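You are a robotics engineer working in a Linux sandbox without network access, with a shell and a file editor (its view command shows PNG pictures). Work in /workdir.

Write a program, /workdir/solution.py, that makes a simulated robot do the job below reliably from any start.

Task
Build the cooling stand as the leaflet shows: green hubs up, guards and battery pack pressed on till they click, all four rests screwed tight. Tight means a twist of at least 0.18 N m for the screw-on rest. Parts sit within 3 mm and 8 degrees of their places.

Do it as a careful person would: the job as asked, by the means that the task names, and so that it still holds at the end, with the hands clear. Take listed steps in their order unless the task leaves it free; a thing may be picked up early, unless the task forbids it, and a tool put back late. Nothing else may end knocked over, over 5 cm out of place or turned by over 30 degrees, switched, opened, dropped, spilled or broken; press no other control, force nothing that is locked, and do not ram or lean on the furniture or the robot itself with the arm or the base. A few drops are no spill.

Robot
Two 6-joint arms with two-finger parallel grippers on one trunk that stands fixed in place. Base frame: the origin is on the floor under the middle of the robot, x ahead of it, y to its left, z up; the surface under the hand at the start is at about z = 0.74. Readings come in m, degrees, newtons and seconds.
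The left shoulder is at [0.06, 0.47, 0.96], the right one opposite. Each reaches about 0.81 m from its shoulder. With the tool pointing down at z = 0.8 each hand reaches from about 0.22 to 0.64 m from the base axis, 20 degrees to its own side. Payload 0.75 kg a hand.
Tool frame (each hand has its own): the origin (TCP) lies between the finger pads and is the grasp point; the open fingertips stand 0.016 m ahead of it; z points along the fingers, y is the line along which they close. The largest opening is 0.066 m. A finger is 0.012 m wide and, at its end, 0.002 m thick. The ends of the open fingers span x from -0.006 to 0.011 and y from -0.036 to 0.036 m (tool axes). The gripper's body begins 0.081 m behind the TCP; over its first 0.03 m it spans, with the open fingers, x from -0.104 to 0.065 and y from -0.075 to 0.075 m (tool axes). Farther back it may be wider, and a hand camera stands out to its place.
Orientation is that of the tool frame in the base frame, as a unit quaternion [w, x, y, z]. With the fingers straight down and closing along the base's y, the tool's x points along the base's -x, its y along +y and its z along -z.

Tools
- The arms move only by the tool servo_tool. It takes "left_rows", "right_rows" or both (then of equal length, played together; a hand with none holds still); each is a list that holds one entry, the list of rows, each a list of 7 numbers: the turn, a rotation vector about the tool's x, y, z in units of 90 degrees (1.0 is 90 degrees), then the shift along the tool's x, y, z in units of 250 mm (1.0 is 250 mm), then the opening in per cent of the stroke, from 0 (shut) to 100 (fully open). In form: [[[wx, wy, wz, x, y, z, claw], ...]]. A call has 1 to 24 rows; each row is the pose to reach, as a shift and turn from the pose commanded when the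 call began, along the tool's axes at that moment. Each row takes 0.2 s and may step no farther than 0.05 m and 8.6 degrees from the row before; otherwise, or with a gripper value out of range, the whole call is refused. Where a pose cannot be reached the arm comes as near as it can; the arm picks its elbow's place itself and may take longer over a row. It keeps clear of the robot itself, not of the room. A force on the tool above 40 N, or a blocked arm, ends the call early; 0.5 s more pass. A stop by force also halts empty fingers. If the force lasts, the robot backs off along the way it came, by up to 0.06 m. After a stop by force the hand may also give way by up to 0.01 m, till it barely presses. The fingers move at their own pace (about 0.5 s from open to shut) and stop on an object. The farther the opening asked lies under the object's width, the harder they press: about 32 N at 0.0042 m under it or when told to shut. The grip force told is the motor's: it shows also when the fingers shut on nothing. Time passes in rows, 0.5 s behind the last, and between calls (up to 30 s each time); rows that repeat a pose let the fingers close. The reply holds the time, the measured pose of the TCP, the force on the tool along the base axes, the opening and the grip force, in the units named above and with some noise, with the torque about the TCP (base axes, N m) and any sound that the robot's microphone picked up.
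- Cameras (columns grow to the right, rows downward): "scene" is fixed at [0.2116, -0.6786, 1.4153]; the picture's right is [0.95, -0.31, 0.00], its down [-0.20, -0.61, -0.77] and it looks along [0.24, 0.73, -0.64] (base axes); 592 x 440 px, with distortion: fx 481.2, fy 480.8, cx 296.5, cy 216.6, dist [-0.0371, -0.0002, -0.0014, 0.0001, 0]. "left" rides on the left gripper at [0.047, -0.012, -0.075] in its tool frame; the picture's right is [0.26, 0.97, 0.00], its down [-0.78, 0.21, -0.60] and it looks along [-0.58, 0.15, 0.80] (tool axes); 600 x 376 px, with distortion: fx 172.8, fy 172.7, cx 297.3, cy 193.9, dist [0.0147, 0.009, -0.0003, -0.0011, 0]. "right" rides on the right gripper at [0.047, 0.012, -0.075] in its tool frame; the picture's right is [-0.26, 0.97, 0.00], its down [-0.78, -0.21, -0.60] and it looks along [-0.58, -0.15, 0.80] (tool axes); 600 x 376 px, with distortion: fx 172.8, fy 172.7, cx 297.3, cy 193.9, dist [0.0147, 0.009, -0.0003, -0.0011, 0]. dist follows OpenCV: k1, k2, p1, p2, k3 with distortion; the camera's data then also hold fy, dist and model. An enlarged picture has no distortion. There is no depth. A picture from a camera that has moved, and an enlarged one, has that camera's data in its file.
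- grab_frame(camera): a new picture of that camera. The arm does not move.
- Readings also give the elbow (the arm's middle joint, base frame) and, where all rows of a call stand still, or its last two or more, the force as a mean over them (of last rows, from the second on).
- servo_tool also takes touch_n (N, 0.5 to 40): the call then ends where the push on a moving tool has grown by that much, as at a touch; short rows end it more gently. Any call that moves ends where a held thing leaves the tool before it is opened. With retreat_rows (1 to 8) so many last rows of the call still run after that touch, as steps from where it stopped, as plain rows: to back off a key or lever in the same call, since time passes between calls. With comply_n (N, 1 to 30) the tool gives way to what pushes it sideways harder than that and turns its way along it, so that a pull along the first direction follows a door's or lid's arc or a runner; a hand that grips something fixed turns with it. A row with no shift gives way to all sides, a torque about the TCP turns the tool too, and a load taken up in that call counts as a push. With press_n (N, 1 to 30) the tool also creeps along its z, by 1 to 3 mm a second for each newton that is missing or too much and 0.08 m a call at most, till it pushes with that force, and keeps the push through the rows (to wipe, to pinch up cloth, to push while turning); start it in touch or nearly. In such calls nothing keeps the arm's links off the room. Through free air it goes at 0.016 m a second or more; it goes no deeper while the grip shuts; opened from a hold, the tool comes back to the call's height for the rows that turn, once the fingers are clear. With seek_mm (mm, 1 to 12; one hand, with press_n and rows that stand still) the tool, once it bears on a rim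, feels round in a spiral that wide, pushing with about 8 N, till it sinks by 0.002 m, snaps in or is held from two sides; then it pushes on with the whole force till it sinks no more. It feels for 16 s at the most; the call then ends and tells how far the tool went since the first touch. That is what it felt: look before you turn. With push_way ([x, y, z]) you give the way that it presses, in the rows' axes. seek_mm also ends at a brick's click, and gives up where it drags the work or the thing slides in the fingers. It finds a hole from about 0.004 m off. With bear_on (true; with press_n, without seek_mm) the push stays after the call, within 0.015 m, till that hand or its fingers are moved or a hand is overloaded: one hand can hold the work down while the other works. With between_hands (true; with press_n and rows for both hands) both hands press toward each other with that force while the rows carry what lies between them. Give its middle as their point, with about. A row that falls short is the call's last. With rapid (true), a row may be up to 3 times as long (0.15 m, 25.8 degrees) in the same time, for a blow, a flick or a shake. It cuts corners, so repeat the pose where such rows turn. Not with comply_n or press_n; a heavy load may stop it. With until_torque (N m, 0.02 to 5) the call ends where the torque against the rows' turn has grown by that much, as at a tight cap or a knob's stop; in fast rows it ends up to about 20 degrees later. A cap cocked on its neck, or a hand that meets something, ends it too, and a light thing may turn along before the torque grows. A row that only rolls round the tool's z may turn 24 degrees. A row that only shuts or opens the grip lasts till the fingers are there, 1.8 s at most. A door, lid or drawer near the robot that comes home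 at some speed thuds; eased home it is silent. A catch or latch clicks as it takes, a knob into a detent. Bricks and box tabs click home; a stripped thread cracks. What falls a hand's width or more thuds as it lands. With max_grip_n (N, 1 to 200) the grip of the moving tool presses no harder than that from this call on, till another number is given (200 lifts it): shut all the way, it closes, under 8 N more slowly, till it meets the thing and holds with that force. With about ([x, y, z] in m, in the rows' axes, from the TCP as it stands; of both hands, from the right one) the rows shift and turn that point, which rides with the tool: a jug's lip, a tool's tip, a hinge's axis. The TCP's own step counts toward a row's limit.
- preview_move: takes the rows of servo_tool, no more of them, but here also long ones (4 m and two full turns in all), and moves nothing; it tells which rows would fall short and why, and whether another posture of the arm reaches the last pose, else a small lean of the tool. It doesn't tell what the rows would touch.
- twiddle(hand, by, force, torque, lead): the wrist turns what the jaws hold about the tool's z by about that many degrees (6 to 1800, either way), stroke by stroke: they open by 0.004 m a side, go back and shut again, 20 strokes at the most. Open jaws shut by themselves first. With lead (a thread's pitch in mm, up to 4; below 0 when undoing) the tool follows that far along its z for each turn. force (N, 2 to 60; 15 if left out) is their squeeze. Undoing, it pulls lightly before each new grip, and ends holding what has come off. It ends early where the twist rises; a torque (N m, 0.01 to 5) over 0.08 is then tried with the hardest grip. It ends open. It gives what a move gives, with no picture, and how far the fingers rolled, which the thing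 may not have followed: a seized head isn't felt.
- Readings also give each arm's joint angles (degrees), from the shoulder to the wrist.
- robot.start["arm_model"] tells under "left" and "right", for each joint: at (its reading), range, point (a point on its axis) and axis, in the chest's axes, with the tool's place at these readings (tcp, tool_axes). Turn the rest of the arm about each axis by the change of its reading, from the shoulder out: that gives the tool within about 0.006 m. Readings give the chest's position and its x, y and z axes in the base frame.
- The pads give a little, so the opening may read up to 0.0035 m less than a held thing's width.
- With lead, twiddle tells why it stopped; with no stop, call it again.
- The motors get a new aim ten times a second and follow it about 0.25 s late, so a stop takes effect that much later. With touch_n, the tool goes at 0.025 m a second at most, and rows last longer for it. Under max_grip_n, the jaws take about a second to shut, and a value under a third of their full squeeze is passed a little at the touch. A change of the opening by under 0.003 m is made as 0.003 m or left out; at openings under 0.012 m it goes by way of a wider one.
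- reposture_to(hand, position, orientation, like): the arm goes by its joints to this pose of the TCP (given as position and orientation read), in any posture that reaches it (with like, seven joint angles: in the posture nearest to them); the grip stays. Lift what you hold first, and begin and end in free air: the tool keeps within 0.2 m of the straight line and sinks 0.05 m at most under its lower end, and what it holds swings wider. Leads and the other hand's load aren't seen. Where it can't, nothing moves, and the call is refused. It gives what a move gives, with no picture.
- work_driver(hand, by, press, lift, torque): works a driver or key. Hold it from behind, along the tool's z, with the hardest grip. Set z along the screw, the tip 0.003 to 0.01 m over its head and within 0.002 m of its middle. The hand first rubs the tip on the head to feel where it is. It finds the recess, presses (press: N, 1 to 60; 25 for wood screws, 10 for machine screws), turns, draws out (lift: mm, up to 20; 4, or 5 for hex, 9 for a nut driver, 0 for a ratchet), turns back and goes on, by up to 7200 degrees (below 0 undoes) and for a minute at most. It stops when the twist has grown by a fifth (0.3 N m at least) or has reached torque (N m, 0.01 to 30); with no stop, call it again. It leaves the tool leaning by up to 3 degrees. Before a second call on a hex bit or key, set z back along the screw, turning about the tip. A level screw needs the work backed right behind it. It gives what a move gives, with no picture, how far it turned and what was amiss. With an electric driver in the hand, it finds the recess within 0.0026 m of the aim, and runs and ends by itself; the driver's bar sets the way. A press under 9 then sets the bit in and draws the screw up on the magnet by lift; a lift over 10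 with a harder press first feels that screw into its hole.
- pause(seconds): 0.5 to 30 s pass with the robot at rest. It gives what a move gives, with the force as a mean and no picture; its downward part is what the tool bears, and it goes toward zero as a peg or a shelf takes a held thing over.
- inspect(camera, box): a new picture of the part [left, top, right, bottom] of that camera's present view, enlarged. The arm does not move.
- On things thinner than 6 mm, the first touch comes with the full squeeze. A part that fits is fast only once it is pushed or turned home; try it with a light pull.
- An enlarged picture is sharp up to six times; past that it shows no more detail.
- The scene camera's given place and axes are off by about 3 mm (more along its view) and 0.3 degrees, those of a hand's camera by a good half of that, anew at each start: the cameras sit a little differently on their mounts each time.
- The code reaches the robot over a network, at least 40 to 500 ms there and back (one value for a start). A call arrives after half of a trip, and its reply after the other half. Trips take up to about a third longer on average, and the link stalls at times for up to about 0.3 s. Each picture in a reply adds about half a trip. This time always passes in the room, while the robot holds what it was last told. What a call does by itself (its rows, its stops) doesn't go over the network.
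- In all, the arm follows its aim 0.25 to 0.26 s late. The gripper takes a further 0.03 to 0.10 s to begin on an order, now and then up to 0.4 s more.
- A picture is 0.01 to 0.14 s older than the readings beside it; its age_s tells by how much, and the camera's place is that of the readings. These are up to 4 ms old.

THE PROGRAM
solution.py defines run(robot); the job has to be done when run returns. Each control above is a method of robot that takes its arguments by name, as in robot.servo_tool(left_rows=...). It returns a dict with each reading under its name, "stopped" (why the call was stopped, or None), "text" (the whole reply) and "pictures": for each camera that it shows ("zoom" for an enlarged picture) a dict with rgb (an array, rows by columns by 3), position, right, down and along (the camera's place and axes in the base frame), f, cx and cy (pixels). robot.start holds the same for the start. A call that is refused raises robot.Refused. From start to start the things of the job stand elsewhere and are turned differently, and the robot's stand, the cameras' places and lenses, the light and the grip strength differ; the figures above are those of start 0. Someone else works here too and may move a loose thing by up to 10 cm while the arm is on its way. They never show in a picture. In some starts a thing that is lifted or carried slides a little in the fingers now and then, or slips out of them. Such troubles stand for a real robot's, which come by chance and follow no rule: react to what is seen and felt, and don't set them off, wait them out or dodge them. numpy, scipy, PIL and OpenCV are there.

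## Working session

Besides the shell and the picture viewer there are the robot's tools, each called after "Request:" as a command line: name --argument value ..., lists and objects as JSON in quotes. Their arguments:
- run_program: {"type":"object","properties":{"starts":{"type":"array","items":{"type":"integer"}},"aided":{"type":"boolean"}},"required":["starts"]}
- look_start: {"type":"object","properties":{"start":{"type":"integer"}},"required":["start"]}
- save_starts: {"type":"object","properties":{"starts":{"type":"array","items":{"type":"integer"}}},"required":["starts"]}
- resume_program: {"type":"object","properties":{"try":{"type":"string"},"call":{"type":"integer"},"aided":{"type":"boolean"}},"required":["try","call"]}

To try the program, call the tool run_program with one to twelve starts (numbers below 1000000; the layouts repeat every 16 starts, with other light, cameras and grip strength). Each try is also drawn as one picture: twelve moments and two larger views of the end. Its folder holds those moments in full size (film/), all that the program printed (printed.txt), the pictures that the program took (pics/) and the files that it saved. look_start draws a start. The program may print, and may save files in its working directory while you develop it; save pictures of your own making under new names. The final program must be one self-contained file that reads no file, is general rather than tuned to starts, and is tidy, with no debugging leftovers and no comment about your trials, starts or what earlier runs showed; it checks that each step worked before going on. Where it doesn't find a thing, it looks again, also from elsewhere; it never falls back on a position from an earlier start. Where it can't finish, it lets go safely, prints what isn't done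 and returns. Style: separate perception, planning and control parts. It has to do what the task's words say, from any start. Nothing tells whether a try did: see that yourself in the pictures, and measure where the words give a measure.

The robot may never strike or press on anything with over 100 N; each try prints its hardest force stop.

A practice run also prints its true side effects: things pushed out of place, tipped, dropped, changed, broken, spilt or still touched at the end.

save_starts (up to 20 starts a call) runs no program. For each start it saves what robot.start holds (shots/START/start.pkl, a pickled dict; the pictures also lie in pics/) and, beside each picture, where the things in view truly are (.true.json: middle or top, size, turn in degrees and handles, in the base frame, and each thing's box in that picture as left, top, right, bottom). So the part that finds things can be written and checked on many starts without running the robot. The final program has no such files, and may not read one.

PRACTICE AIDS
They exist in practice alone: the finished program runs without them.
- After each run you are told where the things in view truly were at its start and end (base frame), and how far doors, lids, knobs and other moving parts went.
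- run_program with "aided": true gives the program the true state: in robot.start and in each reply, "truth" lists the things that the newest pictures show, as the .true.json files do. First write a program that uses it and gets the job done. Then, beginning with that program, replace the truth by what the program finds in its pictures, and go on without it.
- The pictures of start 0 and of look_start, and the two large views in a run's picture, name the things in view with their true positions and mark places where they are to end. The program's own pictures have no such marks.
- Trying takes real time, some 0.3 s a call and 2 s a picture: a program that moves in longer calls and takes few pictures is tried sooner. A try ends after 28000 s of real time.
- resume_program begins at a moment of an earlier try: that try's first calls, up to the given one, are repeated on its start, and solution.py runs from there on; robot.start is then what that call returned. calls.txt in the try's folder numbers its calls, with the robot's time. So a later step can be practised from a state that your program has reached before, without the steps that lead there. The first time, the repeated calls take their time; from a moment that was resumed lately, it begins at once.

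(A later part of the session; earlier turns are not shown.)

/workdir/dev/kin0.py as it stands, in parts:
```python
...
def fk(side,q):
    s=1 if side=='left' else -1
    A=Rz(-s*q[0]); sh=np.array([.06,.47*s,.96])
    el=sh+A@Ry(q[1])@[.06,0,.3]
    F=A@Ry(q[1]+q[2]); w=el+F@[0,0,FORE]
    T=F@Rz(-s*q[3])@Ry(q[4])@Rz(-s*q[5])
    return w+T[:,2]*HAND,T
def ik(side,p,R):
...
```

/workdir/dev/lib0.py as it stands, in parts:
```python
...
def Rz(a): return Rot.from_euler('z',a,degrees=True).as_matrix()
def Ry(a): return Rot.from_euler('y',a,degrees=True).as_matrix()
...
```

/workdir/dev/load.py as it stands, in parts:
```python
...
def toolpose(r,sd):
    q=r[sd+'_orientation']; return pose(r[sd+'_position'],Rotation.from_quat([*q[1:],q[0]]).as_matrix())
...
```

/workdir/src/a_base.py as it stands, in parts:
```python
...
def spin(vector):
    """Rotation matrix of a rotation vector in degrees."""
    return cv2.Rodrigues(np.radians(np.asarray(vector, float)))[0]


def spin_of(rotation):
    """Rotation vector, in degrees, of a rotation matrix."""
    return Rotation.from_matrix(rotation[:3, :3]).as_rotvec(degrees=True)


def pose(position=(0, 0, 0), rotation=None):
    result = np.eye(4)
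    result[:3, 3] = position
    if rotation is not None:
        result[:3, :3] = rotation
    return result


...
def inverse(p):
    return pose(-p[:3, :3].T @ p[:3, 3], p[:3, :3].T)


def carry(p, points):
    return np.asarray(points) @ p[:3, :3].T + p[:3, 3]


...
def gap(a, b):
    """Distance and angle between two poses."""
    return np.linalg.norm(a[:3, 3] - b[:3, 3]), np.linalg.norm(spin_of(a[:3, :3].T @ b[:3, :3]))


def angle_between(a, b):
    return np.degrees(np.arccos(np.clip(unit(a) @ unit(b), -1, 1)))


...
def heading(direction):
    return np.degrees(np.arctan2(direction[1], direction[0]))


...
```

```bash
cd /workdir; ls start0 start0/pics pics shots/0 shots/0/pics runs/008_start0 runs/008_start0/*/ | head -120; cat tools_truth.py; cat dev/t4.py dev/t3.py
```

```text
pics:
all0.png
all1.png
leaf.png
m.png
m2.png

runs/008_start0:
calls.txt
film
film.png
log.pkl
pics
printed.txt
solution.py

runs/008_start0/film/:
00_0s.png
01_5s.png
02_5s.png
03_11s.png
04_16s.png
05_16s.png
06_22s.png
07_22s.png
08_28s.png
09_34s.png
10_34s.png
11_37s.png

runs/008_start0/pics/:
000_left.json
000_left.png
000_right.json
000_right.png
000_scene.json
000_scene.png
003_zoom.json
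003_zoom.png
005_zoom.json
005_zoom.png
008_zoom.json
008_zoom.png
010_zoom.json
010_zoom.png
012_zoom.json
012_zoom.png
016_zoom.json
016_zoom.png
020_zoom.json
020_zoom.png
023_zoom.json
023_zoom.png
028_zoom.json
028_zoom.png
033_zoom.json
033_zoom.png
036_zoom.json
036_zoom.png
040_zoom.json
040_zoom.png

shots/0:
pics
start.pkl

shots/0/pics:
000_left.json
000_left.png
000_left.true.json
000_right.json
000_right.png
000_right.true.json
000_scene.json
000_scene.png
000_scene.true.json

start0:
pics

start0/pics:
000_left.json
000_left.png
000_right.json
000_right.png
000_scene.json
000_scene.png
import json,glob,pickle,numpy as np
for s in range(16):
    th={}
    for f in glob.glob(f'shots/{s}/pics/*.true.json'):
        for t in json.load(open(f))['things']:
            th[(t['name'],tuple(t['centre']))]=t
    st=pickle.load(open(f'shots/{s}/start.pkl','rb'))
    print('START',s,len(th), 'L',st['left_position'],'R',st['right_position'], 'chest',st['chest position'], st['chest axes'][0])
    for c,p in st['pictures'].items():
        print('  cam',c,p['rgb'].shape,np.round(p['position'],3),round(p['f']),p.get('dist'),p.get('model'))
    line=''
    for k in sorted(th):
        t=th[k]
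        line+=f" {t['name'].split()[-1]}({t['centre'][0]:.3f},{t['centre'][1]:.3f},{t['centre'][2]:.3f}|{t['yaw']:.0f}"+(f"|T{t['tilt']}" if t['tilt'] else '')+')'
    print(line)
from load import *
import load
obs=[];meta=[]
for run in ('007_start0','007_start1','007_start2','008_start0'):
  D=pickle.load(open(f'../runs/{run}/log.pkl','rb'))
  P=truthpose(D['start']['truth'][0])
  for i,e in enumerate(D['log']):
    if e['pic'] is None or e['tag'] in('fing','rest','bat','post'): continue
    v,T=handview(e); piv=carry(inverse(P),T[:3,3])
    f=max((search_shape(v,PLATE,P@turn([0,0,a],piv),[.01]*3+[4]*3,pivot=piv,radius=30) for a in (-5,0,5)),key=lambda f:f.score)
    if f.score>.6 and f.count>150: obs.append([v,f.place,()]); meta.append((run,i,e['side'],P,T))
print(len(obs))
def make(P):
    def edges(eye):
        g=load.__dict__
        g['PLATE_HALF']=np.array([P['hx'],P['hy']])*MM
        g['BAYS']=np.array([(P['bx'],k*P['by'],0) for k in(1,0,-1)])*MM; g['BAY_RADIUS']=P['br']*MM
        g['PINS']=np.array([b+np.array([-s*P['px'],s*P['py'],0])*MM for b in g['BAYS'] for s in(1,-1)])
        g['PIN_RADIUS']=P['pr']*MM; g['PIN_HEIGHT']=P['ph']*MM
        g['STUDS']=np.array([(a*P['sx'],b*P['sy'],0) for a in(1,-1) for b in(1,-1)])*MM; g['STUD_RADIUS']=P['sr']*MM
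        g['HOLDER']=np.array([P['kx'],0,0])*MM; g['HOLDER_HALF']=np.array([P['kw'],P['kl']])*MM; g['HOLDER_WALL']=P['kt']*MM; g['HOLDER_HEIGHT']=P['kh']*MM
        return np.vstack([plate_edges(eye)]+[circle((x,y,P['sh']*MM),P['st']*MM,BRIGHT,8) for x,y,_ in g['STUDS']])
    return Shape('p',edges,PLATE.solids,0,0,360)
P=dict(hx=75,hy=155,bx=24,by=78,br=21,px=20,py=20,pr=2,ph=29.5,sx=56,sy=136,sr=3,kx=-44,kw=14.3,kl=30.8,kt=2.5,kh=6,sh=48,st=1.8)
bundle(make,P,obs,6,fixed=['by'])
pickle.dump([(m,o[1],o[0].camera) for m,o in zip(meta,obs)],open('plateobs.pkl','wb'))
cv2.imwrite('../pics/m.png',grid([draw(o[0],[(make(P),o[1])],1.5) for o in obs[-3:]+obs[3:4]],2))
from load import *
D=pickle.load(open(f'../runs/008_start0/log.pkl','rb'))
def ray(i,u,v):
    e=D['log'][i]; V=View(e['pic'],inverse(toolpose(e['r'],'right'))@camera_pose(e['pic']))
    return V.camera[:3,3],V.ray((np.array([u,v])+.5)/1.5-.5),e['r']['right_opening']/2
def ony(i,u,v,s):
    p,d,h=ray(i,u,v); return (p+d*(s*h-p[1])/d[1])*1000
def tri(obs):
    A=0;b=0
    for i,u,v,s in obs:
        p,d,h=ray(i,u,v); p=p*[1,s,1]-[0,h,0]; d=d*[1,s,1]; M=np.eye(3)-np.outer(d,d); A=A+M;b=b+M@p
    return np.linalg.solve(A,b)*1000
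for n,uv in dict(tipn=(357,252),tipf=(367,272),knee=(254,327),b1=(180,347),b2=(140,375),b3=(128,410),b4=(140,442),far=(320,500),far2=(300,516),hole0=(345,294),hole1=(297,494),hole2=(172,415)).items(): print(n,ony(0,*uv,-1))
print('tipn',tri([(0,357,252,-1),(0,529,209,1),(2,479,222,1),(4,436,233,1)]))
print('tipf',tri([(0,367,272,-1),(0,530,231,1),(2,408,263,-1)]))
print('knee',tri([(0,254,327,-1),(0,645,252,1),(1,586,267,1),(2,518,280,1)]))
print('outer base',tri([(4,160,548,-1),(4,706,507,1),(2,49,555,-1)]))
print('outer bulge',tri([(4,617,370,1),(4,225,412,-1),(2,792,345,1),(2,132,430,-1)]))
print('outer bulge top',tri([(4,568,259,1),(2,715,230,1),(1,800,210,1)]))
for i,u,v in [(0,730,218),(1,680,234),(2,615,247),(4,510,268)]:
    for z in (-.02,-.03,-.04):
        p,d,h=ray(i,u,v); print(i,((p+d*(z-p[2])/d[2])-[0,h,0])*1000,end=' ')
    print()
```

View /workdir/start0/pics/000_scene.png

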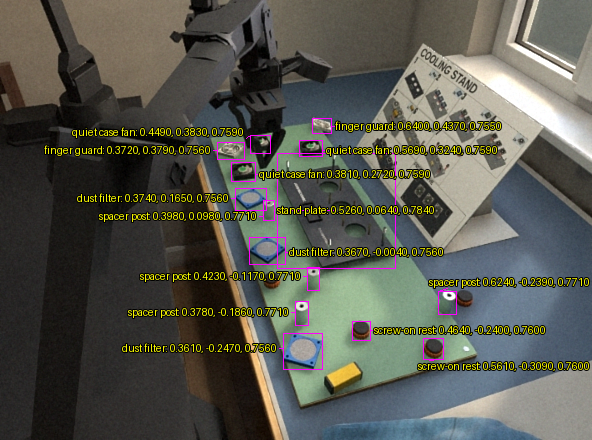

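View /workdir/pics/leaf.png

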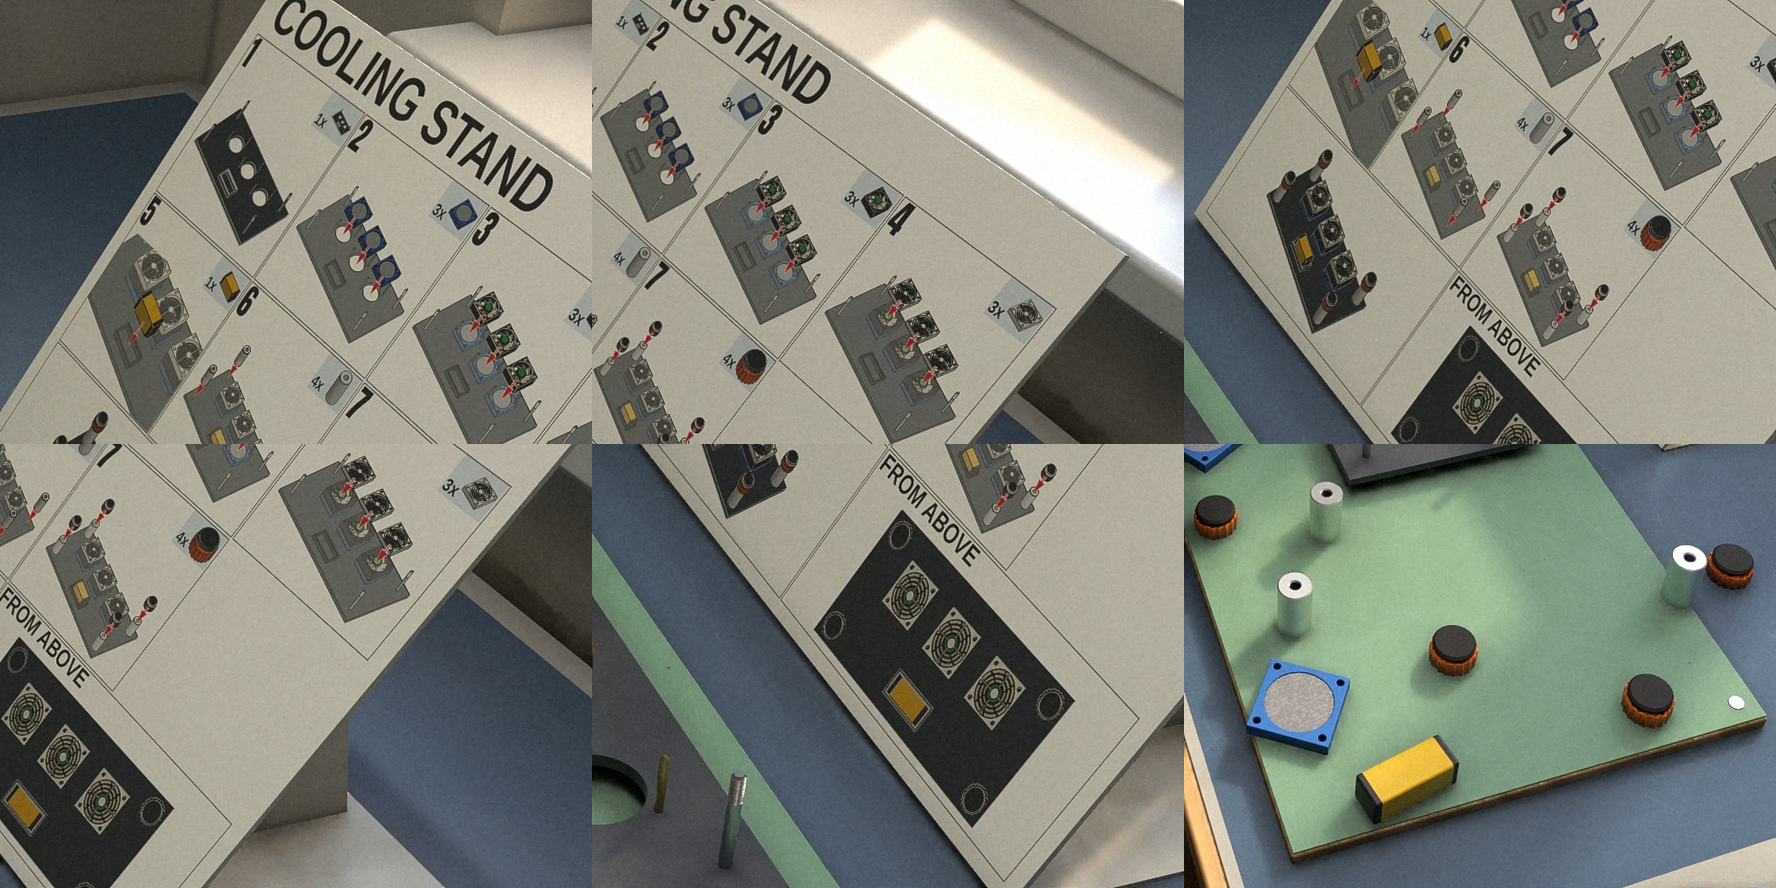

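```bash
cd /workdir; cat dev/mont.py; P=runs/008_start0/pics; python3 dev/mont.py pics/m.png 2 $P/016_zoom.png $P/020_zoom.png $P/023_zoom.png $P/028_zoom.png $P/033_zoom.png $P/036_zoom.png; python3 tools_truth.py | grep -v "^  cam" | grep -v START | head -16
```

```text
import sys
from PIL import Image, ImageDraw
out=sys.argv[1]; nc=int(sys.argv[2]); fs=sys.argv[3:]
ims=[Image.open(f).convert('RGB') for f in fs]
w=max(i.width for i in ims); h=max(i.height for i in ims)
W=Image.new('RGB',(w*nc,h*((len(ims)+nc-1)//nc)))
for i,m in enumerate(ims):
    ImageDraw.Draw(m).text((3,3),fs[i].split('/')[-1],fill=(255,255,0))
    W.paste(m,((i%nc)*w,(i//nc)*h))
W.save(out)
 filter(0.361,-0.247,0.756|145) filter(0.367,-0.004,0.756|32) filter(0.374,0.165,0.756|-71) guard(0.372,0.379,0.756|138) guard(0.497,0.503,0.744|112) guard(0.640,0.437,0.755|-18|T19) fan(0.381,0.272,0.759|85) fan(0.449,0.383,0.759|-2) fan(0.569,0.324,0.759|82) rest(0.464,-0.240,0.760|28) rest(0.561,-0.309,0.760|-27) post(0.378,-0.186,0.771|-129) post(0.398,0.098,0.771|119) post(0.423,-0.117,0.771|74) post(0.624,-0.239,0.771|-101) plate(0.526,0.064,0.784|-90)
 filter(0.380,-0.045,0.756|-90) filter(0.380,0.050,0.756|-90) filter(0.578,0.314,0.756|148) guard(0.353,0.498,0.744|21) guard(0.360,0.419,0.756|-84) guard(0.473,0.365,0.756|-12) fan(0.371,0.346,0.759|-10) fan(0.495,0.279,0.759|-69) fan(0.572,0.454,0.758|-180|T28) rest(0.361,-0.124,0.760|-100) rest(0.519,-0.164,0.760|-40) post(0.381,-0.265,0.771|-28) post(0.457,-0.193,0.771|124) post(0.520,-0.254,0.771|101) post(0.676,-0.257,0.759|96) plate(0.525,0.050,0.784|-90)
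 filter(0.364,0.073,0.756|-170) filter(0.374,0.181,0.756|84) filter(0.403,-0.012,0.756|108) guard(0.368,0.448,0.756|110) guard(0.419,0.257,0.756|168) guard(0.718,0.386,0.744|4) fan(0.409,0.329,0.759|172) fan(0.528,0.473,0.754|81|T14) fan(0.605,0.281,0.759|120) rest(0.573,-0.347,0.760|-98) rest(0.600,-0.273,0.760|96) post(0.431,-0.140,0.771|-53) post(0.467,-0.317,0.771|-63) post(0.542,-0.285,0.771|78) post(0.650,-0.277,0.759|174) plate(0.525,0.050,0.784|-90)
 filter(0.350,0.059,0.756|-115) filter(0.352,0.159,0.756|-5) filter(0.464,-0.220,0.756|-29) guard(0.366,0.361,0.756|16) guard(0.537,0.382,0.756|-123) guard(0.699,0.366,0.744|142) fan(0.308,0.290,0.759|-177) fan(0.450,0.353,0.759|65) fan(0.490,0.473,0.755|-52|T12) rest(0.374,-0.321,0.760|33) rest(0.431,-0.321,0.760|-140) post(0.289,-0.219,0.771|175) post(0.363,-0.012,0.771|-79) post(0.478,-0.290,0.771|171) post(0.528,-0.280,0.771|-34) plate(0.475,0.050,0.784|-90)
 filter(0.367,0.052,0.756|-149) filter(0.380,0.245,0.756|-90) filter(0.392,0.160,0.756|-73) guard(0.374,0.623,0.744|-146) guard(0.382,0.360,0.756|32) guard(0.572,0.480,0.756|-25) fan(0.471,0.557,0.757|94|T23) fan(0.504,0.355,0.759|88) fan(0.662,0.531,0.753|-68|T14) rest(0.343,-0.029,0.760|173) rest(0.448,-0.227,0.760|114) post(0.380,-0.213,0.771|-163) post(0.516,-0.221,0.771|31) post(0.537,-0.092,0.771|-50) post(0.567,-0.164,0.771|29) plate(0.525,0.150,0.784|-90)
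 filter(0.362,-0.153,0.756|-87) filter(0.380,0.145,0.756|-90) filter(0.388,-0.035,0.756|-106) guard(0.376,0.225,0.756|-120) guard(0.536,0.494,0.744|167) guard(0.620,0.415,0.756|-91) fan(0.440,0.461,0.757|-138|T16) fan(0.471,0.313,0.759|-54) fan(0.615,0.341,0.759|20) rest(0.353,-0.231,0.760|-91) rest(0.568,-0.284,0.760|73) post(0.396,-0.219,0.771|67) post(0.411,-0.267,0.771|71) post(0.579,-0.331,0.771|-50) post(0.619,-0.147,0.771|92) plate(0.525,0.050,0.784|-90)
 filter(0.365,-0.019,0.756|-22) filter(0.371,0.091,0.756|106) filter(0.381,-0.117,0.756|-74) guard(0.461,0.360,0.756|-163) guard(0.472,0.468,0.752|-49|T13) guard(0.616,0.473,0.751|12|T13) fan(0.374,0.203,0.759|-8) fan(0.511,0.273,0.759|-177) fan(0.599,0.390,0.759|24) rest(0.489,-0.230,0.760|-44) rest(0.669,-0.240,0.748|-142) post(0.470,-0.151,0.771|136) post(0.563,-0.313,0.771|-154) post(0.614,-0.132,0.771|-114) post(0.626,-0.289,0.771|-98) plate(0.525,0.050,0.784|-90)
 filter(0.372,0.119,0.756|-45) filter(0.402,-0.019,0.756|-113) filter(0.407,0.209,0.756|75) guard(0.349,0.549,0.744|76) guard(0.368,0.388,0.756|151) guard(0.573,0.361,0.756|-36) fan(0.495,0.522,0.754|106|T13) fan(0.581,0.534,0.754|-38|T10) fan(0.660,0.391,0.754|42|T11) rest(0.575,-0.211,0.760|67) rest(0.670,-0.196,0.748|-107) post(0.338,0.059,0.771|-167) post(0.539,-0.259,0.771|130) post(0.567,-0.320,0.750|180|T90) post(0.572,-0.091,0.771|10) plate(0.525,0.100,0.784|-90)
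 filter(0.355,0.135,0.756|85) filter(0.359,-0.073,0.756|121) filter(0.425,0.307,0.756|92) guard(0.433,0.466,0.753|-42|T14) guard(0.501,0.264,0.756|156) guard(0.708,0.444,0.744|-49) fan(0.352,0.435,0.759|174) fan(0.522,0.474,0.754|-27|T12) fan(0.555,0.386,0.759|-62) rest(0.356,-0.192,0.760|-136) rest(0.659,-0.196,0.748|-46) post(0.522,-0.146,0.771|-37) post(0.571,-0.327,0.771|141) post(0.626,0.109,0.771|7) post(0.652,-0.319,0.750|86|T90) plate(0.525,0.050,0.784|-90)
 filter(0.383,-0.018,0.756|160) filter(0.392,0.132,0.756|-118) filter(0.400,0.056,0.756|-94) guard(0.374,0.358,0.756|-65) guard(0.498,0.525,0.744|152) guard(0.707,0.419,0.744|159) fan(0.492,0.371,0.759|-119) fan(0.572,0.360,0.759|-177) fan(0.579,0.254,0.759|56) rest(0.502,-0.164,0.760|-16) rest(0.596,-0.324,0.760|-143) post(0.447,-0.155,0.771|-153) post(0.565,-0.268,0.771|30) post(0.652,-0.221,0.750|81|T90) post(0.653,-0.263,0.759|-31) plate(0.525,0.050,0.784|-90)
 filter(0.365,0.081,0.756|-156) filter(0.373,-0.093,0.756|-52) filter(0.395,0.204,0.756|-63) guard(0.350,0.499,0.744|16) guard(0.575,0.385,0.756|-90) guard(0.579,0.303,0.756|-161) fan(0.435,0.300,0.759|169) fan(0.548,0.466,0.756|117|T15) fan(0.676,0.384,0.747|24) rest(0.352,-0.241,0.760|-25) rest(0.564,-0.165,0.760|-56) post(0.339,-0.021,0.771|-55) post(0.403,-0.210,0.771|80) post(0.520,-0.233,0.771|-107) post(0.652,-0.228,0.759|76) plate(0.525,0.050,0.784|-90)
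 filter(0.367,0.067,0.756|-179) filter(0.380,-0.045,0.756|-90) filter(0.385,0.205,0.756|126) guard(0.385,0.385,0.756|-90) guard(0.577,0.253,0.756|-144) guard(0.579,0.459,0.754|11|T18) fan(0.365,0.301,0.759|136) fan(0.460,0.363,0.759|119) fan(0.463,0.458,0.757|-64|T18) rest(0.373,-0.262,0.760|-52) rest(0.560,-0.345,0.760|-127) post(0.407,-0.096,0.771|-88) post(0.451,-0.322,0.771|-109) post(0.466,-0.259,0.771|140) post(0.539,-0.132,0.771|36) plate(0.525,0.050,0.784|-90)
 filter(0.323,-0.215,0.756|100) filter(0.352,0.060,0.756|-157) filter(0.605,0.331,0.751|-64|T12) guard(0.333,0.283,0.756|144) guard(0.388,0.380,0.756|-71) guard(0.520,0.459,0.754|109|T18) fan(0.341,0.153,0.759|-24) fan(0.404,0.464,0.756|128|T15) fan(0.423,0.307,0.759|-171) rest(0.304,-0.096,0.760|-35) rest(0.504,-0.292,0.760|12) post(0.367,-0.278,0.771|83) post(0.421,-0.235,0.771|-114) post(0.571,-0.210,0.771|177) post(0.616,-0.234,0.759|131) plate(0.475,0.050,0.784|-90)
 filter(0.324,0.255,0.756|132) filter(0.337,0.359,0.756|-118) filter(0.378,-0.252,0.756|-170) guard(0.436,0.432,0.756|-62) guard(0.540,0.323,0.756|-35) guard(0.556,0.518,0.752|-80|T15) fan(0.304,0.121,0.759|-99) fan(0.429,0.527,0.754|-150|T12) fan(0.568,0.434,0.759|119) rest(0.302,0.016,0.760|-180) rest(0.495,-0.255,0.760|-3) post(0.302,-0.235,0.771|-83) post(0.484,-0.139,0.771|11) post(0.485,-0.201,0.771|26) post(0.550,-0.225,0.771|29) plate(0.475,0.100,0.784|-90)
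 filter(0.355,0.134,0.756|175) filter(0.380,-0.045,0.756|-90) filter(0.380,0.050,0.756|-90) guard(0.473,0.366,0.756|-41) guard(0.557,0.344,0.756|43) guard(0.659,0.408,0.751|-19|T14) fan(0.363,0.461,0.757|-34|T16) fan(0.451,0.459,0.757|-86|T21) fan(0.665,0.330,0.753|-46|T10) rest(0.417,-0.299,0.760|37) rest(0.490,-0.266,0.760|-48) post(0.355,-0.295,0.771|-65) post(0.376,-0.232,0.771|112) post(0.479,-0.154,0.771|38) post(0.620,-0.319,0.771|74) plate(0.525,0.050,0.784|-90)
 filter(0.400,0.055,0.756|129) filter(0.479,0.248,0.756|173) filter(0.682,-0.223,0.744|107) guard(0.385,0.385,0.756|-90) guard(0.454,0.356,0.756|1) guard(0.547,0.433,0.756|-12) fan(0.367,0.240,0.759|-63) fan(0.400,0.484,0.747|-3) fan(0.647,0.301,0.755|-97|T16) rest(0.362,-0.174,0.760|-36) rest(0.495,-0.279,0.760|159) post(0.342,-0.117,0.771|171) post(0.396,-0.243,0.771|-152) post(0.512,-0.229,0.771|-179) post(0.582,-0.262,0.771|145) plate(0.525,0.050,0.784|-90)
```

View /workdir/pics/m.png

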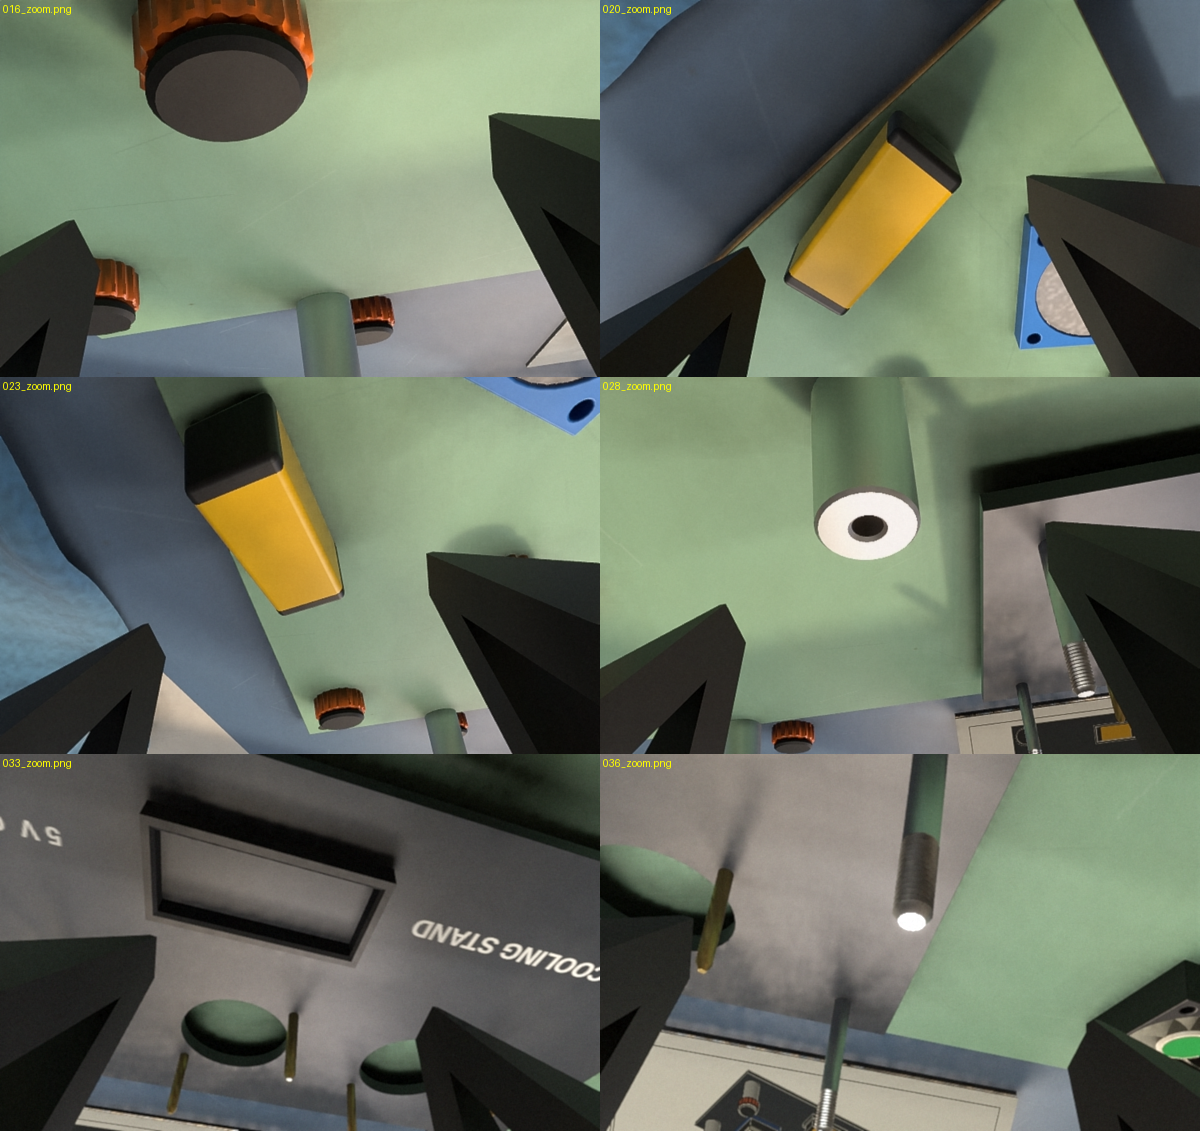

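```bash
cd /workdir/dev; cat > e1.py <<'EOF'
from load import *
import kin0
from scipy.optimize import least_squares
st=pickle.load(open('../shots/0/start.pkl','rb'))
print(json.dumps(st['arm_model']['left']))
print({k:v for k,v in st['pictures']['left'].items() if k!='rgb'})
O=pickle.load(open('plateobs.pkl','rb'))
from collections import Counter
print(Counter((m[0],m[2]) for m,_,_ in O))
EOF
python3 e1.py; cat ../runs/008_start0/calls.txt | head -8 | cut -c1-600; cat ../runs/008_start0/pics/016_zoom.json
```

```text
{"at": [31.26, -7.74, 0.01, 110.31, 0.08, 78.17, 31.08], "range": [[-175.0, 175.0], [-104.0, 70.0], [0.0, 0.0], [2.0, 178.0], [-175.0, 175.0], [-105.0, 126.0], [-175.0, 175.0]], "point": [[0.06, 0.47, -0.048], [0.06, 0.47, 0.0], [0.06, 0.47, 0.0], [0.0759, 0.4603, 0.3053], [0.2428, 0.359, 0.2618], [0.3262, 0.3084, 0.24], [0.325, 0.309, 0.1353]], "axis": [[0.0, 0.0, -1.0], [0.5189, 0.8548, 0.0], [0.0, 0.0, 0.0], [0.5189, 0.8548, 0.0], [-0.8343, 0.5065, 0.2176], [0.5187, 0.855, -0.0014], [0.0117, -0.0055, 0.9999]], "slides": [false, false, false, false, false, false, false], "tcp": [0.3239, 0.3095, 0.0403], "tool_axes": [[-0.9999, 0.002, 0.0109], [0.0021, 1.0, 0.0055], [-0.0109, 0.0055, -0.9999]]}
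{'position': array([0.28, 0.3 , 1.08]), 'right': array([-0.26,  0.97,  0.01]), 'down': array([0.78, 0.2 , 0.59]), 'along': array([ 0.57,  0.16, -0.81]), 'f': 172.8, 'cx': 297.3, 'cy': 193.9, 'fy': 172.7, 'dist': array([ 0.01,  0.01, -0.  , -0.  ,  0.  ]), 'model': 'radial', 'age_s': 0.021}
Counter({('007_start0', 'left'): 18, ('007_start1', 'left'): 18, ('007_start2', 'left'): 18, ('007_start0', 'right'): 6, ('007_start1', 'right'): 6, ('007_start2', 'right'): 6, ('008_start0', 'left'): 1})
1 2.4 s servo_tool
2 3.1 s servo_tool
3 3.2 s inspect
4 4.2 s servo_tool
5 4.3 s inspect
6 5.3 s servo_tool
7 5.4 s inspect
8 6.4 s servo_tool
{"position": [0.374, -0.2248, 0.8371], "right": [0.2133, 0.9646, 0.1549], "down": [0.2915, -0.2142, 0.9323], "along": [0.9325, -0.1538, -0.3268], "f": 652.5, "cx": 289.5, "cy": 315.5, "age_s": 0.033}
```

```bash
cd /workdir/dev; cat > e1.py <<'EOF'
from load import *
import kin0
from scipy.optimize import least_squares
O=pickle.load(open('plateobs.pkl','rb'))
def fkp(sd,q): p,R=kin0.fk(sd,q); return pose(p,R)
def grav(sd,q):
    # lever arms of the masses about each joint
    s=1 if sd=='left' else -1
    A=kin0.Rz(-s*q[0]); sh=np.array([.06,.47*s,.96]); el=sh+A@kin0.Ry(q[1])@[.06,0,.3]; F=A@kin0.Ry(q[1]+q[2]); w=el+F@[0,0,.3]
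    F2=F@kin0.Rz(-s*q[3]); T=F2@kin0.Ry(q[4]); h=w+T[:,2]*.1
    ms=[((sh+el)/2*1,.8),((el+w)/2,.75),(h,.9)]
    def tq(o,a,ms): return sum(m*np.cross(p-o,[0,0,-9.8])@a for p,m in ms)
    return np.array([0,tq(sh,A[:,1],ms),tq(el,A[:,1],ms[1:]),tq(w,-s*F[:,2],ms[2:]),tq(w,F2[:,1],ms[2:]),0])
for run in ('007_start0','007_start1','007_start2'):
  for sd in('left','right'):
    obs=[(m,pl,cam) for m,pl,cam in O if m[0]==run and m[2]==sd]
    qs=[kin0.ik(sd,m[4][:3,3],m[4][:3,:3]) for m,_,_ in obs]; gs=[grav(sd,q) for q in qs]
    for name,sig in (('off',[3]*6+[1e-3]*6+[1e-4]*3),('off+mount',[3]*6+[2,2,2,.25,.25,.25]+[1e-4]*3),('off+mount+sag',[3]*6+[2,2,2,.25,.25,.25]+[.3,.3,1])):
      sig=np.array(sig+[.5,.5,.3,.5])
      def res(x,raw=False):
        out=[]
        for (m,pl,cam),q,g in zip(obs,qs,gs):
            T=m[4]; Tt=fkp(sd,q+x[:6]+g*np.array([0,x[12],x[13],x[14],x[14],0]))
            Ct=Tt@inverse(T)@cam@pose(x[6:9]*MM,spin(x[9:12]))
            Pe=Ct@inverse(cam)@pl; P=m[3]@pose(x[15:18]*MM,spin([0,0,x[18]]))
            E=Pe@inverse(P); c=Tt[:3,3]
            out.append(np.r_[(carry(E,c)-c)/MM,spin_of(E)])
        out=np.array(out)
        return out if raw else np.r_[(out/[1,1,1,.3,.3,.3]).ravel(),x/sig]
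      r=least_squares(res,np.zeros(19),loss='soft_l1')
      print(run,sd,name,'rms',np.sqrt((res(r.x,1)**2).mean(0)),'off',r.x[:6],'mount',r.x[6:12],'sag',r.x[12:15])
    if sd=='left' and run=='007_start1': print(np.c_[res(r.x,1),qs])
EOF
python3 e1.py
```

```text
007_start0 left off rms [0.71 0.45 0.5  0.07 0.09 0.06] off [-0.01  0.97 -1.36 -0.43  1.44 -0.45] mount [-0.  0.  0.  0.  0.  0.] sag [-0. -0. -0.]
007_start0 left off+mount rms [0.39 0.23 0.41 0.07 0.08 0.07] off [ 0.03  0.49 -0.86 -0.37  1.32 -0.51] mount [-1.    0.1   2.64  0.04  0.09  0.08] sag [-0. -0. -0.]
007_start0 left off+mount+sag rms [0.38 0.24 0.38 0.07 0.08 0.06] off [ 0.01  0.8  -1.01 -0.35  1.29 -0.49] mount [-0.95  0.31  2.08  0.03  0.09  0.09] sag [-0.03  0.03 -0.39]
007_start0 right off rms [0.4  0.44 0.47 0.03 0.08 0.05] off [ 0.64  0.12 -0.46 -1.47  0.74 -2.33] mount [ 0. -0. -0. -0.  0.  0.] sag [0. 0. 0.]
007_start0 right off+mount rms [0.27 0.13 0.26 0.04 0.06 0.04] off [ 0.53  0.27 -0.56 -1.5   0.72 -2.4 ] mount [ 0.52 -0.25 -1.46 -0.02  0.06  0.02] sag [ 0.  0. -0.]
007_start0 right off+mount+sag rms [0.27 0.16 0.23 0.04 0.06 0.04] off [ 0.54  0.02 -0.47 -1.51  0.7  -2.37] mount [ 0.52 -0.17 -1.33 -0.01  0.06  0.02] sag [ 0.02 -0.01 -0.07]
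007_start1 left off rms [0.33 0.33 0.26 0.06 0.06 0.05] off [ 0.38  0.36 -0.36 -1.26 -0.32 -0.49] mount [-0.  0.  0.  0.  0.  0.] sag [-0. -0. -0.]
007_start1 left off+mount rms [0.24 0.22 0.23 0.06 0.05 0.05] off [ 0.44  0.17 -0.16 -1.28 -0.38 -0.46] mount [-0.06  0.28  1.19  0.06  0.02  0.02] sag [-0. -0. -0.]
007_start1 left off+mount+sag rms [0.24 0.22 0.23 0.06 0.05 0.04] off [ 0.44  0.23 -0.12 -1.26 -0.41 -0.45] mount [-0.05  0.4   0.9   0.05  0.03  0.02] sag [-0.   -0.01 -0.25]
[[  0.32  -0.07  -0.3   -0.01  -0.02  -0.04  39.63  30.16  72.82  -0.14  78.47  39.43]
 [  0.03  -0.21  -0.18   0.05  -0.02  -0.01  35.83  40.23  64.84  -0.07  76.4   35.85]
 [ -0.1    0.21   0.1   -0.07  -0.01   0.01  34.27  51.46  49.87  -0.02  79.66  34.39]
 [ -0.32  -0.05   0.08   0.07  -0.03   0.03  46.    53.62  48.91 -19.28  62.69  52.33]
 [ -0.14   0.04   0.05   0.06  -0.06   0.14  46.46  47.53  58.19 -10.64  59.08  31.01]
 [ -0.19   0.16   0.28  -0.05   0.04  -0.03  38.78  41.57  66.46  -0.14  73.71  -0.95]
 [  0.22   0.19   0.1   -0.04   0.03   0.01  38.8   41.55  66.55  -0.12  74.38  68.63]
 [  0.69   0.55   0.63  -0.12   0.14  -0.05  50.17  30.12  77.14  -3.59  65.54  21.49]
 [  0.17  -0.07  -0.44  -0.04  -0.04  -0.06  40.33  30.75  71.43  -0.32  78.69  39.94]
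 [  0.06  -0.06   0.02   0.01  -0.02   0.    34.78  49.68  51.13  -0.27  80.21  34.94]
 [ -0.09  -0.22  -0.07   0.05   0.01   0.    34.63  48.95  53.98  -0.22  79.58  34.56]
 [ -0.19  -0.26  -0.04   0.07  -0.02   0.04  34.31  47.95  55.31  -0.24  79.26  34.13]
 [  0.14   0.27  -0.08  -0.11   0.09  -0.02  33.55  53.12  42.56  -0.2   85.27  33.34]
 [ -0.18   0.15   0.1   -0.    -0.06  -0.    35.6   51.88  47.78  -0.16  81.3   35.4 ]
 [ -0.24  -0.21  -0.04   0.04   0.01  -0.01  34.12  49.72  54.27  -0.24  78.52  34.17]
 [  0.02   0.1   -0.11  -0.    -0.03   0.    35.01  51.78  49.66  -0.04  79.71  34.79]
 [  0.06  -0.31  -0.25   0.06  -0.     0.01  34.19  49.6   56.64   0.02  75.83  34.07]
 [ -0.17  -0.07   0.21  -0.02  -0.01   0.02  34.96  51.2   47.76  -0.    82.44  34.84]]
007_start1 right off rms [0.41 0.31 0.43 0.04 0.03 0.05] off [-0.76  0.36 -0.46  1.44  1.28 -1.57] mount [ 0. -0. -0.  0.  0. -0.] sag [ 0.  0. -0.]
007_start1 right off+mount rms [0.35 0.18 0.35 0.05 0.03 0.05] off [-0.83  0.37 -0.57  1.43  1.34 -1.58] mount [ 0.4  -0.83 -0.18  0.03 -0.   -0.02] sag [ 0.  0. -0.]
007_start1 right off+mount+sag rms [0.31 0.21 0.25 0.06 0.03 0.04] off [-0.81 -0.05 -0.47  1.43  1.28 -1.52] mount [ 0.42 -0.61 -0.05  0.04 -0.01 -0.03] sag [ 0.04  0.   -0.22]
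007_start2 left off rms [0.54 0.2  0.2  0.09 0.06 0.03] off [ 0.47  0.25 -0.08 -0.5  -0.54 -4.83] mount [-0.  0.  0. -0. -0.  0.] sag [-0. -0. -0.]
007_start2 left off+mount rms [0.23 0.19 0.17 0.08 0.06 0.03] off [ 0.36  0.02  0.16 -0.44 -0.46 -4.93] mount [-1.4  -0.53  0.91 -0.11 -0.04  0.02] sag [ 0. -0. -0.]
007_start2 left off+mount+sag rms [0.22 0.19 0.18 0.08 0.05 0.03] off [ 0.35  0.02  0.12 -0.43 -0.49 -4.92] mount [-1.41 -0.45  0.75 -0.11 -0.03  0.02] sag [ 0.    0.01 -0.23]
007_start2 right off rms [0.21 0.76 0.66 0.06 0.04 0.1 ] off [ 0.2   0.56 -0.88 -1.48  1.72  6.93] mount [-0. -0. -0.  0. -0. -0.] sag [0. 0. 0.]
007_start2 right off+mount rms [0.29 0.45 0.51 0.05 0.04 0.09] off [ 0.07  0.65 -0.98 -1.51  1.6   6.82] mount [ 0.34 -0.8  -1.39  0.08 -0.06 -0.02] sag [ 0.  0. -0.]
007_start2 right off+mount+sag rms [0.29 0.46 0.52 0.05 0.04 0.09] off [ 0.08  0.48 -1.   -1.51  1.58  6.85] mount [ 0.36 -0.71 -1.32  0.09 -0.07 -0.03] sag [ 0.02  0.02 -0.09]
```

```bash
cd /workdir; cat > src/a_linkage.py <<'EOF'


def about(axis, angle):
    """Rotation matrix of a turn about one of the coordinate axes."""
    return spin(axis * angle)


class Linkage:
    """One arm's joints: waist, shoulder, elbow, forearm roll, wrist pitch and wrist roll."""

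    UPPER, FORE, HAND = np.array([0.06, 0.0, 0.3]), 0.3, 0.2
    STRAIGHT = np.degrees(np.arctan2(UPPER[0], UPPER[2]))         # the elbow's angle at full stretch

    def __init__(self, start, side):
        model = start["arm_model"][side]
        self.shoulder = np.add(start["chest position"], model["point"][1])
        self.low, self.high = np.delete(model["range"], 2, axis=0).T

    def joints(self, q):
        """A point on each joint's axis, the axes, and the tool's pose."""
        waist = about(Z, q[0])
        fore = waist @ about(Y, q[1] + q[2])
        rolled = fore @ about(Z, q[3])
        hand = rolled @ about(Y, q[4]) @ about(Z, q[5])
        elbow = self.shoulder + waist @ about(Y, q[1]) @ self.UPPER
        wrist = elbow + fore[:, 2] * self.FORE
        return (np.array([self.shoulder, self.shoulder, elbow, wrist, wrist, wrist]),
                np.array([Z, waist[:, 1], waist[:, 1], fore[:, 2], rolled[:, 1], hand[:, 2]]),
                pose(wrist + hand[:, 2] * self.HAND, hand))

    def tool(self, q):
        return self.joints(q)[2]

    def jacobian(self, q):
        """The TCP's shift and turn for a radian of each joint."""
        points, axes, tool = self.joints(q)
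        return np.c_[np.cross(axes, tool[:3, 3] - points), axes].T

    def angles(self, tool):
        """The joint angles for a tool pose; out of reach, the elbow comes out straight."""
        x, y, z = tool[:3, 3] - tool[:3, 2] * self.HAND - self.shoulder
        upper = np.linalg.norm(self.UPPER)
        bend = np.arccos(np.clip((x * x + y * y + z * z - upper ** 2 - self.FORE ** 2)
                                 / (2 * upper * self.FORE), -1, 1))
        pitch = np.arctan2(np.hypot(x, y), z) - np.arctan2(self.FORE * np.sin(bend), upper + self.FORE * np.cos(bend))
        waist = heading((x, y))
        m = (about(Z, waist) @ about(Y, np.degrees(pitch + bend))).T @ tool[:3, :3]
        return np.array([waist, np.degrees(pitch) - self.STRAIGHT, np.degrees(bend) + self.STRAIGHT,
                         heading(m[:, 2]), angle_between(m[:, 2], Z), heading((-m[2, 0], m[2, 1]))])
EOF
mv src/a_base.py src/a_0base.py
cat > dev/rec.py <<'EOF'


# ---- development harness ----
import pickle, time, traceback
np.set_printoptions(precision=2, suppress=True, linewidth=220)
LOG = []
def note(kind, **kw):
    LOG.append(dict(kind=kind, **kw))
def dump():
    pickle.dump(LOG, open('log.pkl', 'wb'))
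class Recorder:
    def __init__(s, robot):
        s.robot = robot; s.start = robot.start; s.Refused = robot.Refused; s.n = 0; s.last = robot.start
    def __getattr__(s, name):
        def call(**kw):
            r = getattr(s.robot, name)(**kw); s.n += 1; s.last = r
            note('call', n=s.n, name=name, kw=kw, r={k: v for k, v in r.items() if k not in ('pictures', 'arm_model')},
                 pic={k: v for k, v in r['pictures']['zoom'].items() if k != 'rgb'} if 'zoom' in r.get('pictures', {}) else None)
            return r
        return call
def run(robot):
    r = Recorder(robot)
    note('start', r={k: v for k, v in robot.start.items() if k != 'pictures'})
    try:
        experiment(r)
    except Exception:
        traceback.print_exc()
        print(traceback.format_exc()[-1500:])
    finally:
        dump()
EOF
cat > mk.sh <<'EOF'
#!/bin/bash
# mk.sh experiment : builds solution.py from the sources, the recorder and one experiment
cd /workdir
if [ -z "$1" ]; then cat src/*.py > solution.py; else cat src/*.py dev/rec.py dev/x_$1.py > solution.py; fi
python3 -m py_compile solution.py && wc -l solution.py
EOF
chmod +x mk.sh
cat > dev/x_ctl.py <<'EOF'
DOWN=np.diag([-1.,1,-1])
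HALF=np.array([.15,.93,.52,.25,.3,.17])
class A:
    def __init__(s,robot,side):
        s.r=robot;s.side=side;s.k=Linkage(robot.start,side);s.read(robot.start);s.aim=s.q.copy();s.claw=100;s.c=np.zeros(6)
    def read(s,r):
        w,x,y,z=r[s.side+'_orientation']; s.T=pose(r[s.side+'_position'],Rotation.from_quat([x,y,z,w]).as_matrix())
        s.q=s.k.angles(s.T); s.tau=s.k.jacobian(s.q).T@np.r_[r[s.side+'_wrist_force'],r[s.side+'_torque']]; s.last=r
    def play(s,aims,tag='',**kw):
        for i in range(0,len(aims),20):
            base=inverse(s.k.tool(s.aim)); rows=[]
            for a in aims[i:i+20]:
                d=base@s.k.tool(a); rows.append([*map(float,spin_of(d)/90),*map(float,d[:3,3]/.25),s.claw])
            q0=s.q; s.read(s.r.servo_tool(**{s.side+'_rows':[rows]},**kw)); s.aim=a
        note('move',side=s.side,tag=tag,q0=q0,q=s.q,aim=s.aim,tau=s.tau,n=len(aims),F=np.r_[s.last[s.side+'_wrist_force'],s.last[s.side+'_torque']],goal=s.goal)
    def go(s,T,step=.04,ease=True,hold=0,tag=''):
        q=s.k.angles(T); s.goal=q; d,a=gap(s.T,T); n=int(np.ceil(max(d/step,a/(step*150),1)*(1.6 if ease else 1)))+1
        t=np.arange(1,n+1)/n
        if ease: t=t*t*(3-2*t)
        way=np.where(np.abs(q-s.q)>.04,np.sign(q-s.q),0)
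        s.play([s.q+(q-s.q)*u+s.c+way*HALF for u in t]+[q+s.c+way*HALF]*hold,tag)
    def wait(s,t):
        q0=s.q; s.read(s.r.pause(seconds=t)); note('move',side=s.side,tag='wait',q0=q0,q=s.q,aim=s.aim,tau=s.tau,n=0,F=np.r_[s.last[s.side+'_wrist_force'],s.last[s.side+'_torque']],goal=s.goal)
def experiment(robot):
    rng=np.random.default_rng(1)
    for side,sg in (('left',1),('right',-1)):
        a=A(robot,side)
        for base in (pose((.40,.25*sg,.90),DOWN),pose((.53,.12*sg,.89),DOWN),pose((.54,.03*sg,.89),spin([0,-30,0])@DOWN),pose((.4,.5*sg,.88),spin([0,0,40])@DOWN)):
            a.go(base,.025,tag='big'); a.wait(.5); a.wait(2); a.go(base,tag='fix'); a.wait(.5)
            for k in range(6):
                T=a.k.tool(a.k.angles(base)+rng.choice([-1,1],6)*rng.uniform(.2,1.2,6)*(1 if k<4 else 2.5))
                a.go(T,.01,tag='small'); a.wait(.5)
            a.go(pose((0,0,.02))@base,.01,tag='up');a.wait(.5);a.go(pose((0,0,-.01))@base,.01,tag='down');a.wait(.5);a.wait(5)
        a.go(pose((.3,.5*sg,.97),DOWN),.025,tag='big')
EOF
./mk.sh ctl; cd dev; python3 -c "
from load import *
st=pickle.load(open('../shots/0/start.pkl','rb'))
for sd in ('left','right'):
    k=Linkage(st,sd); T=toolpose(st,sd); q=k.angles(T); print(q,st[sd+'_joint angles'],gap(k.tool(q),T))
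"
```

```text
591 solution.py
[-31.27  -7.96 110.5   -0.    78.13 -31.16] [31.3, -7.7, 0.0, 110.3, 0.1, 78.2, 31.1] (np.float64(5.551115123125783e-17), np.float64(7.705163229349055e-15))
[55.51 33.63 48.28 -0.08 99.01 55.15] [55.4, 33.7, 0.0, 48.2, 0.0, 99.1, 55.2] (np.float64(1.249000902703301e-16), np.float64(9.354482088728588e-15))
```

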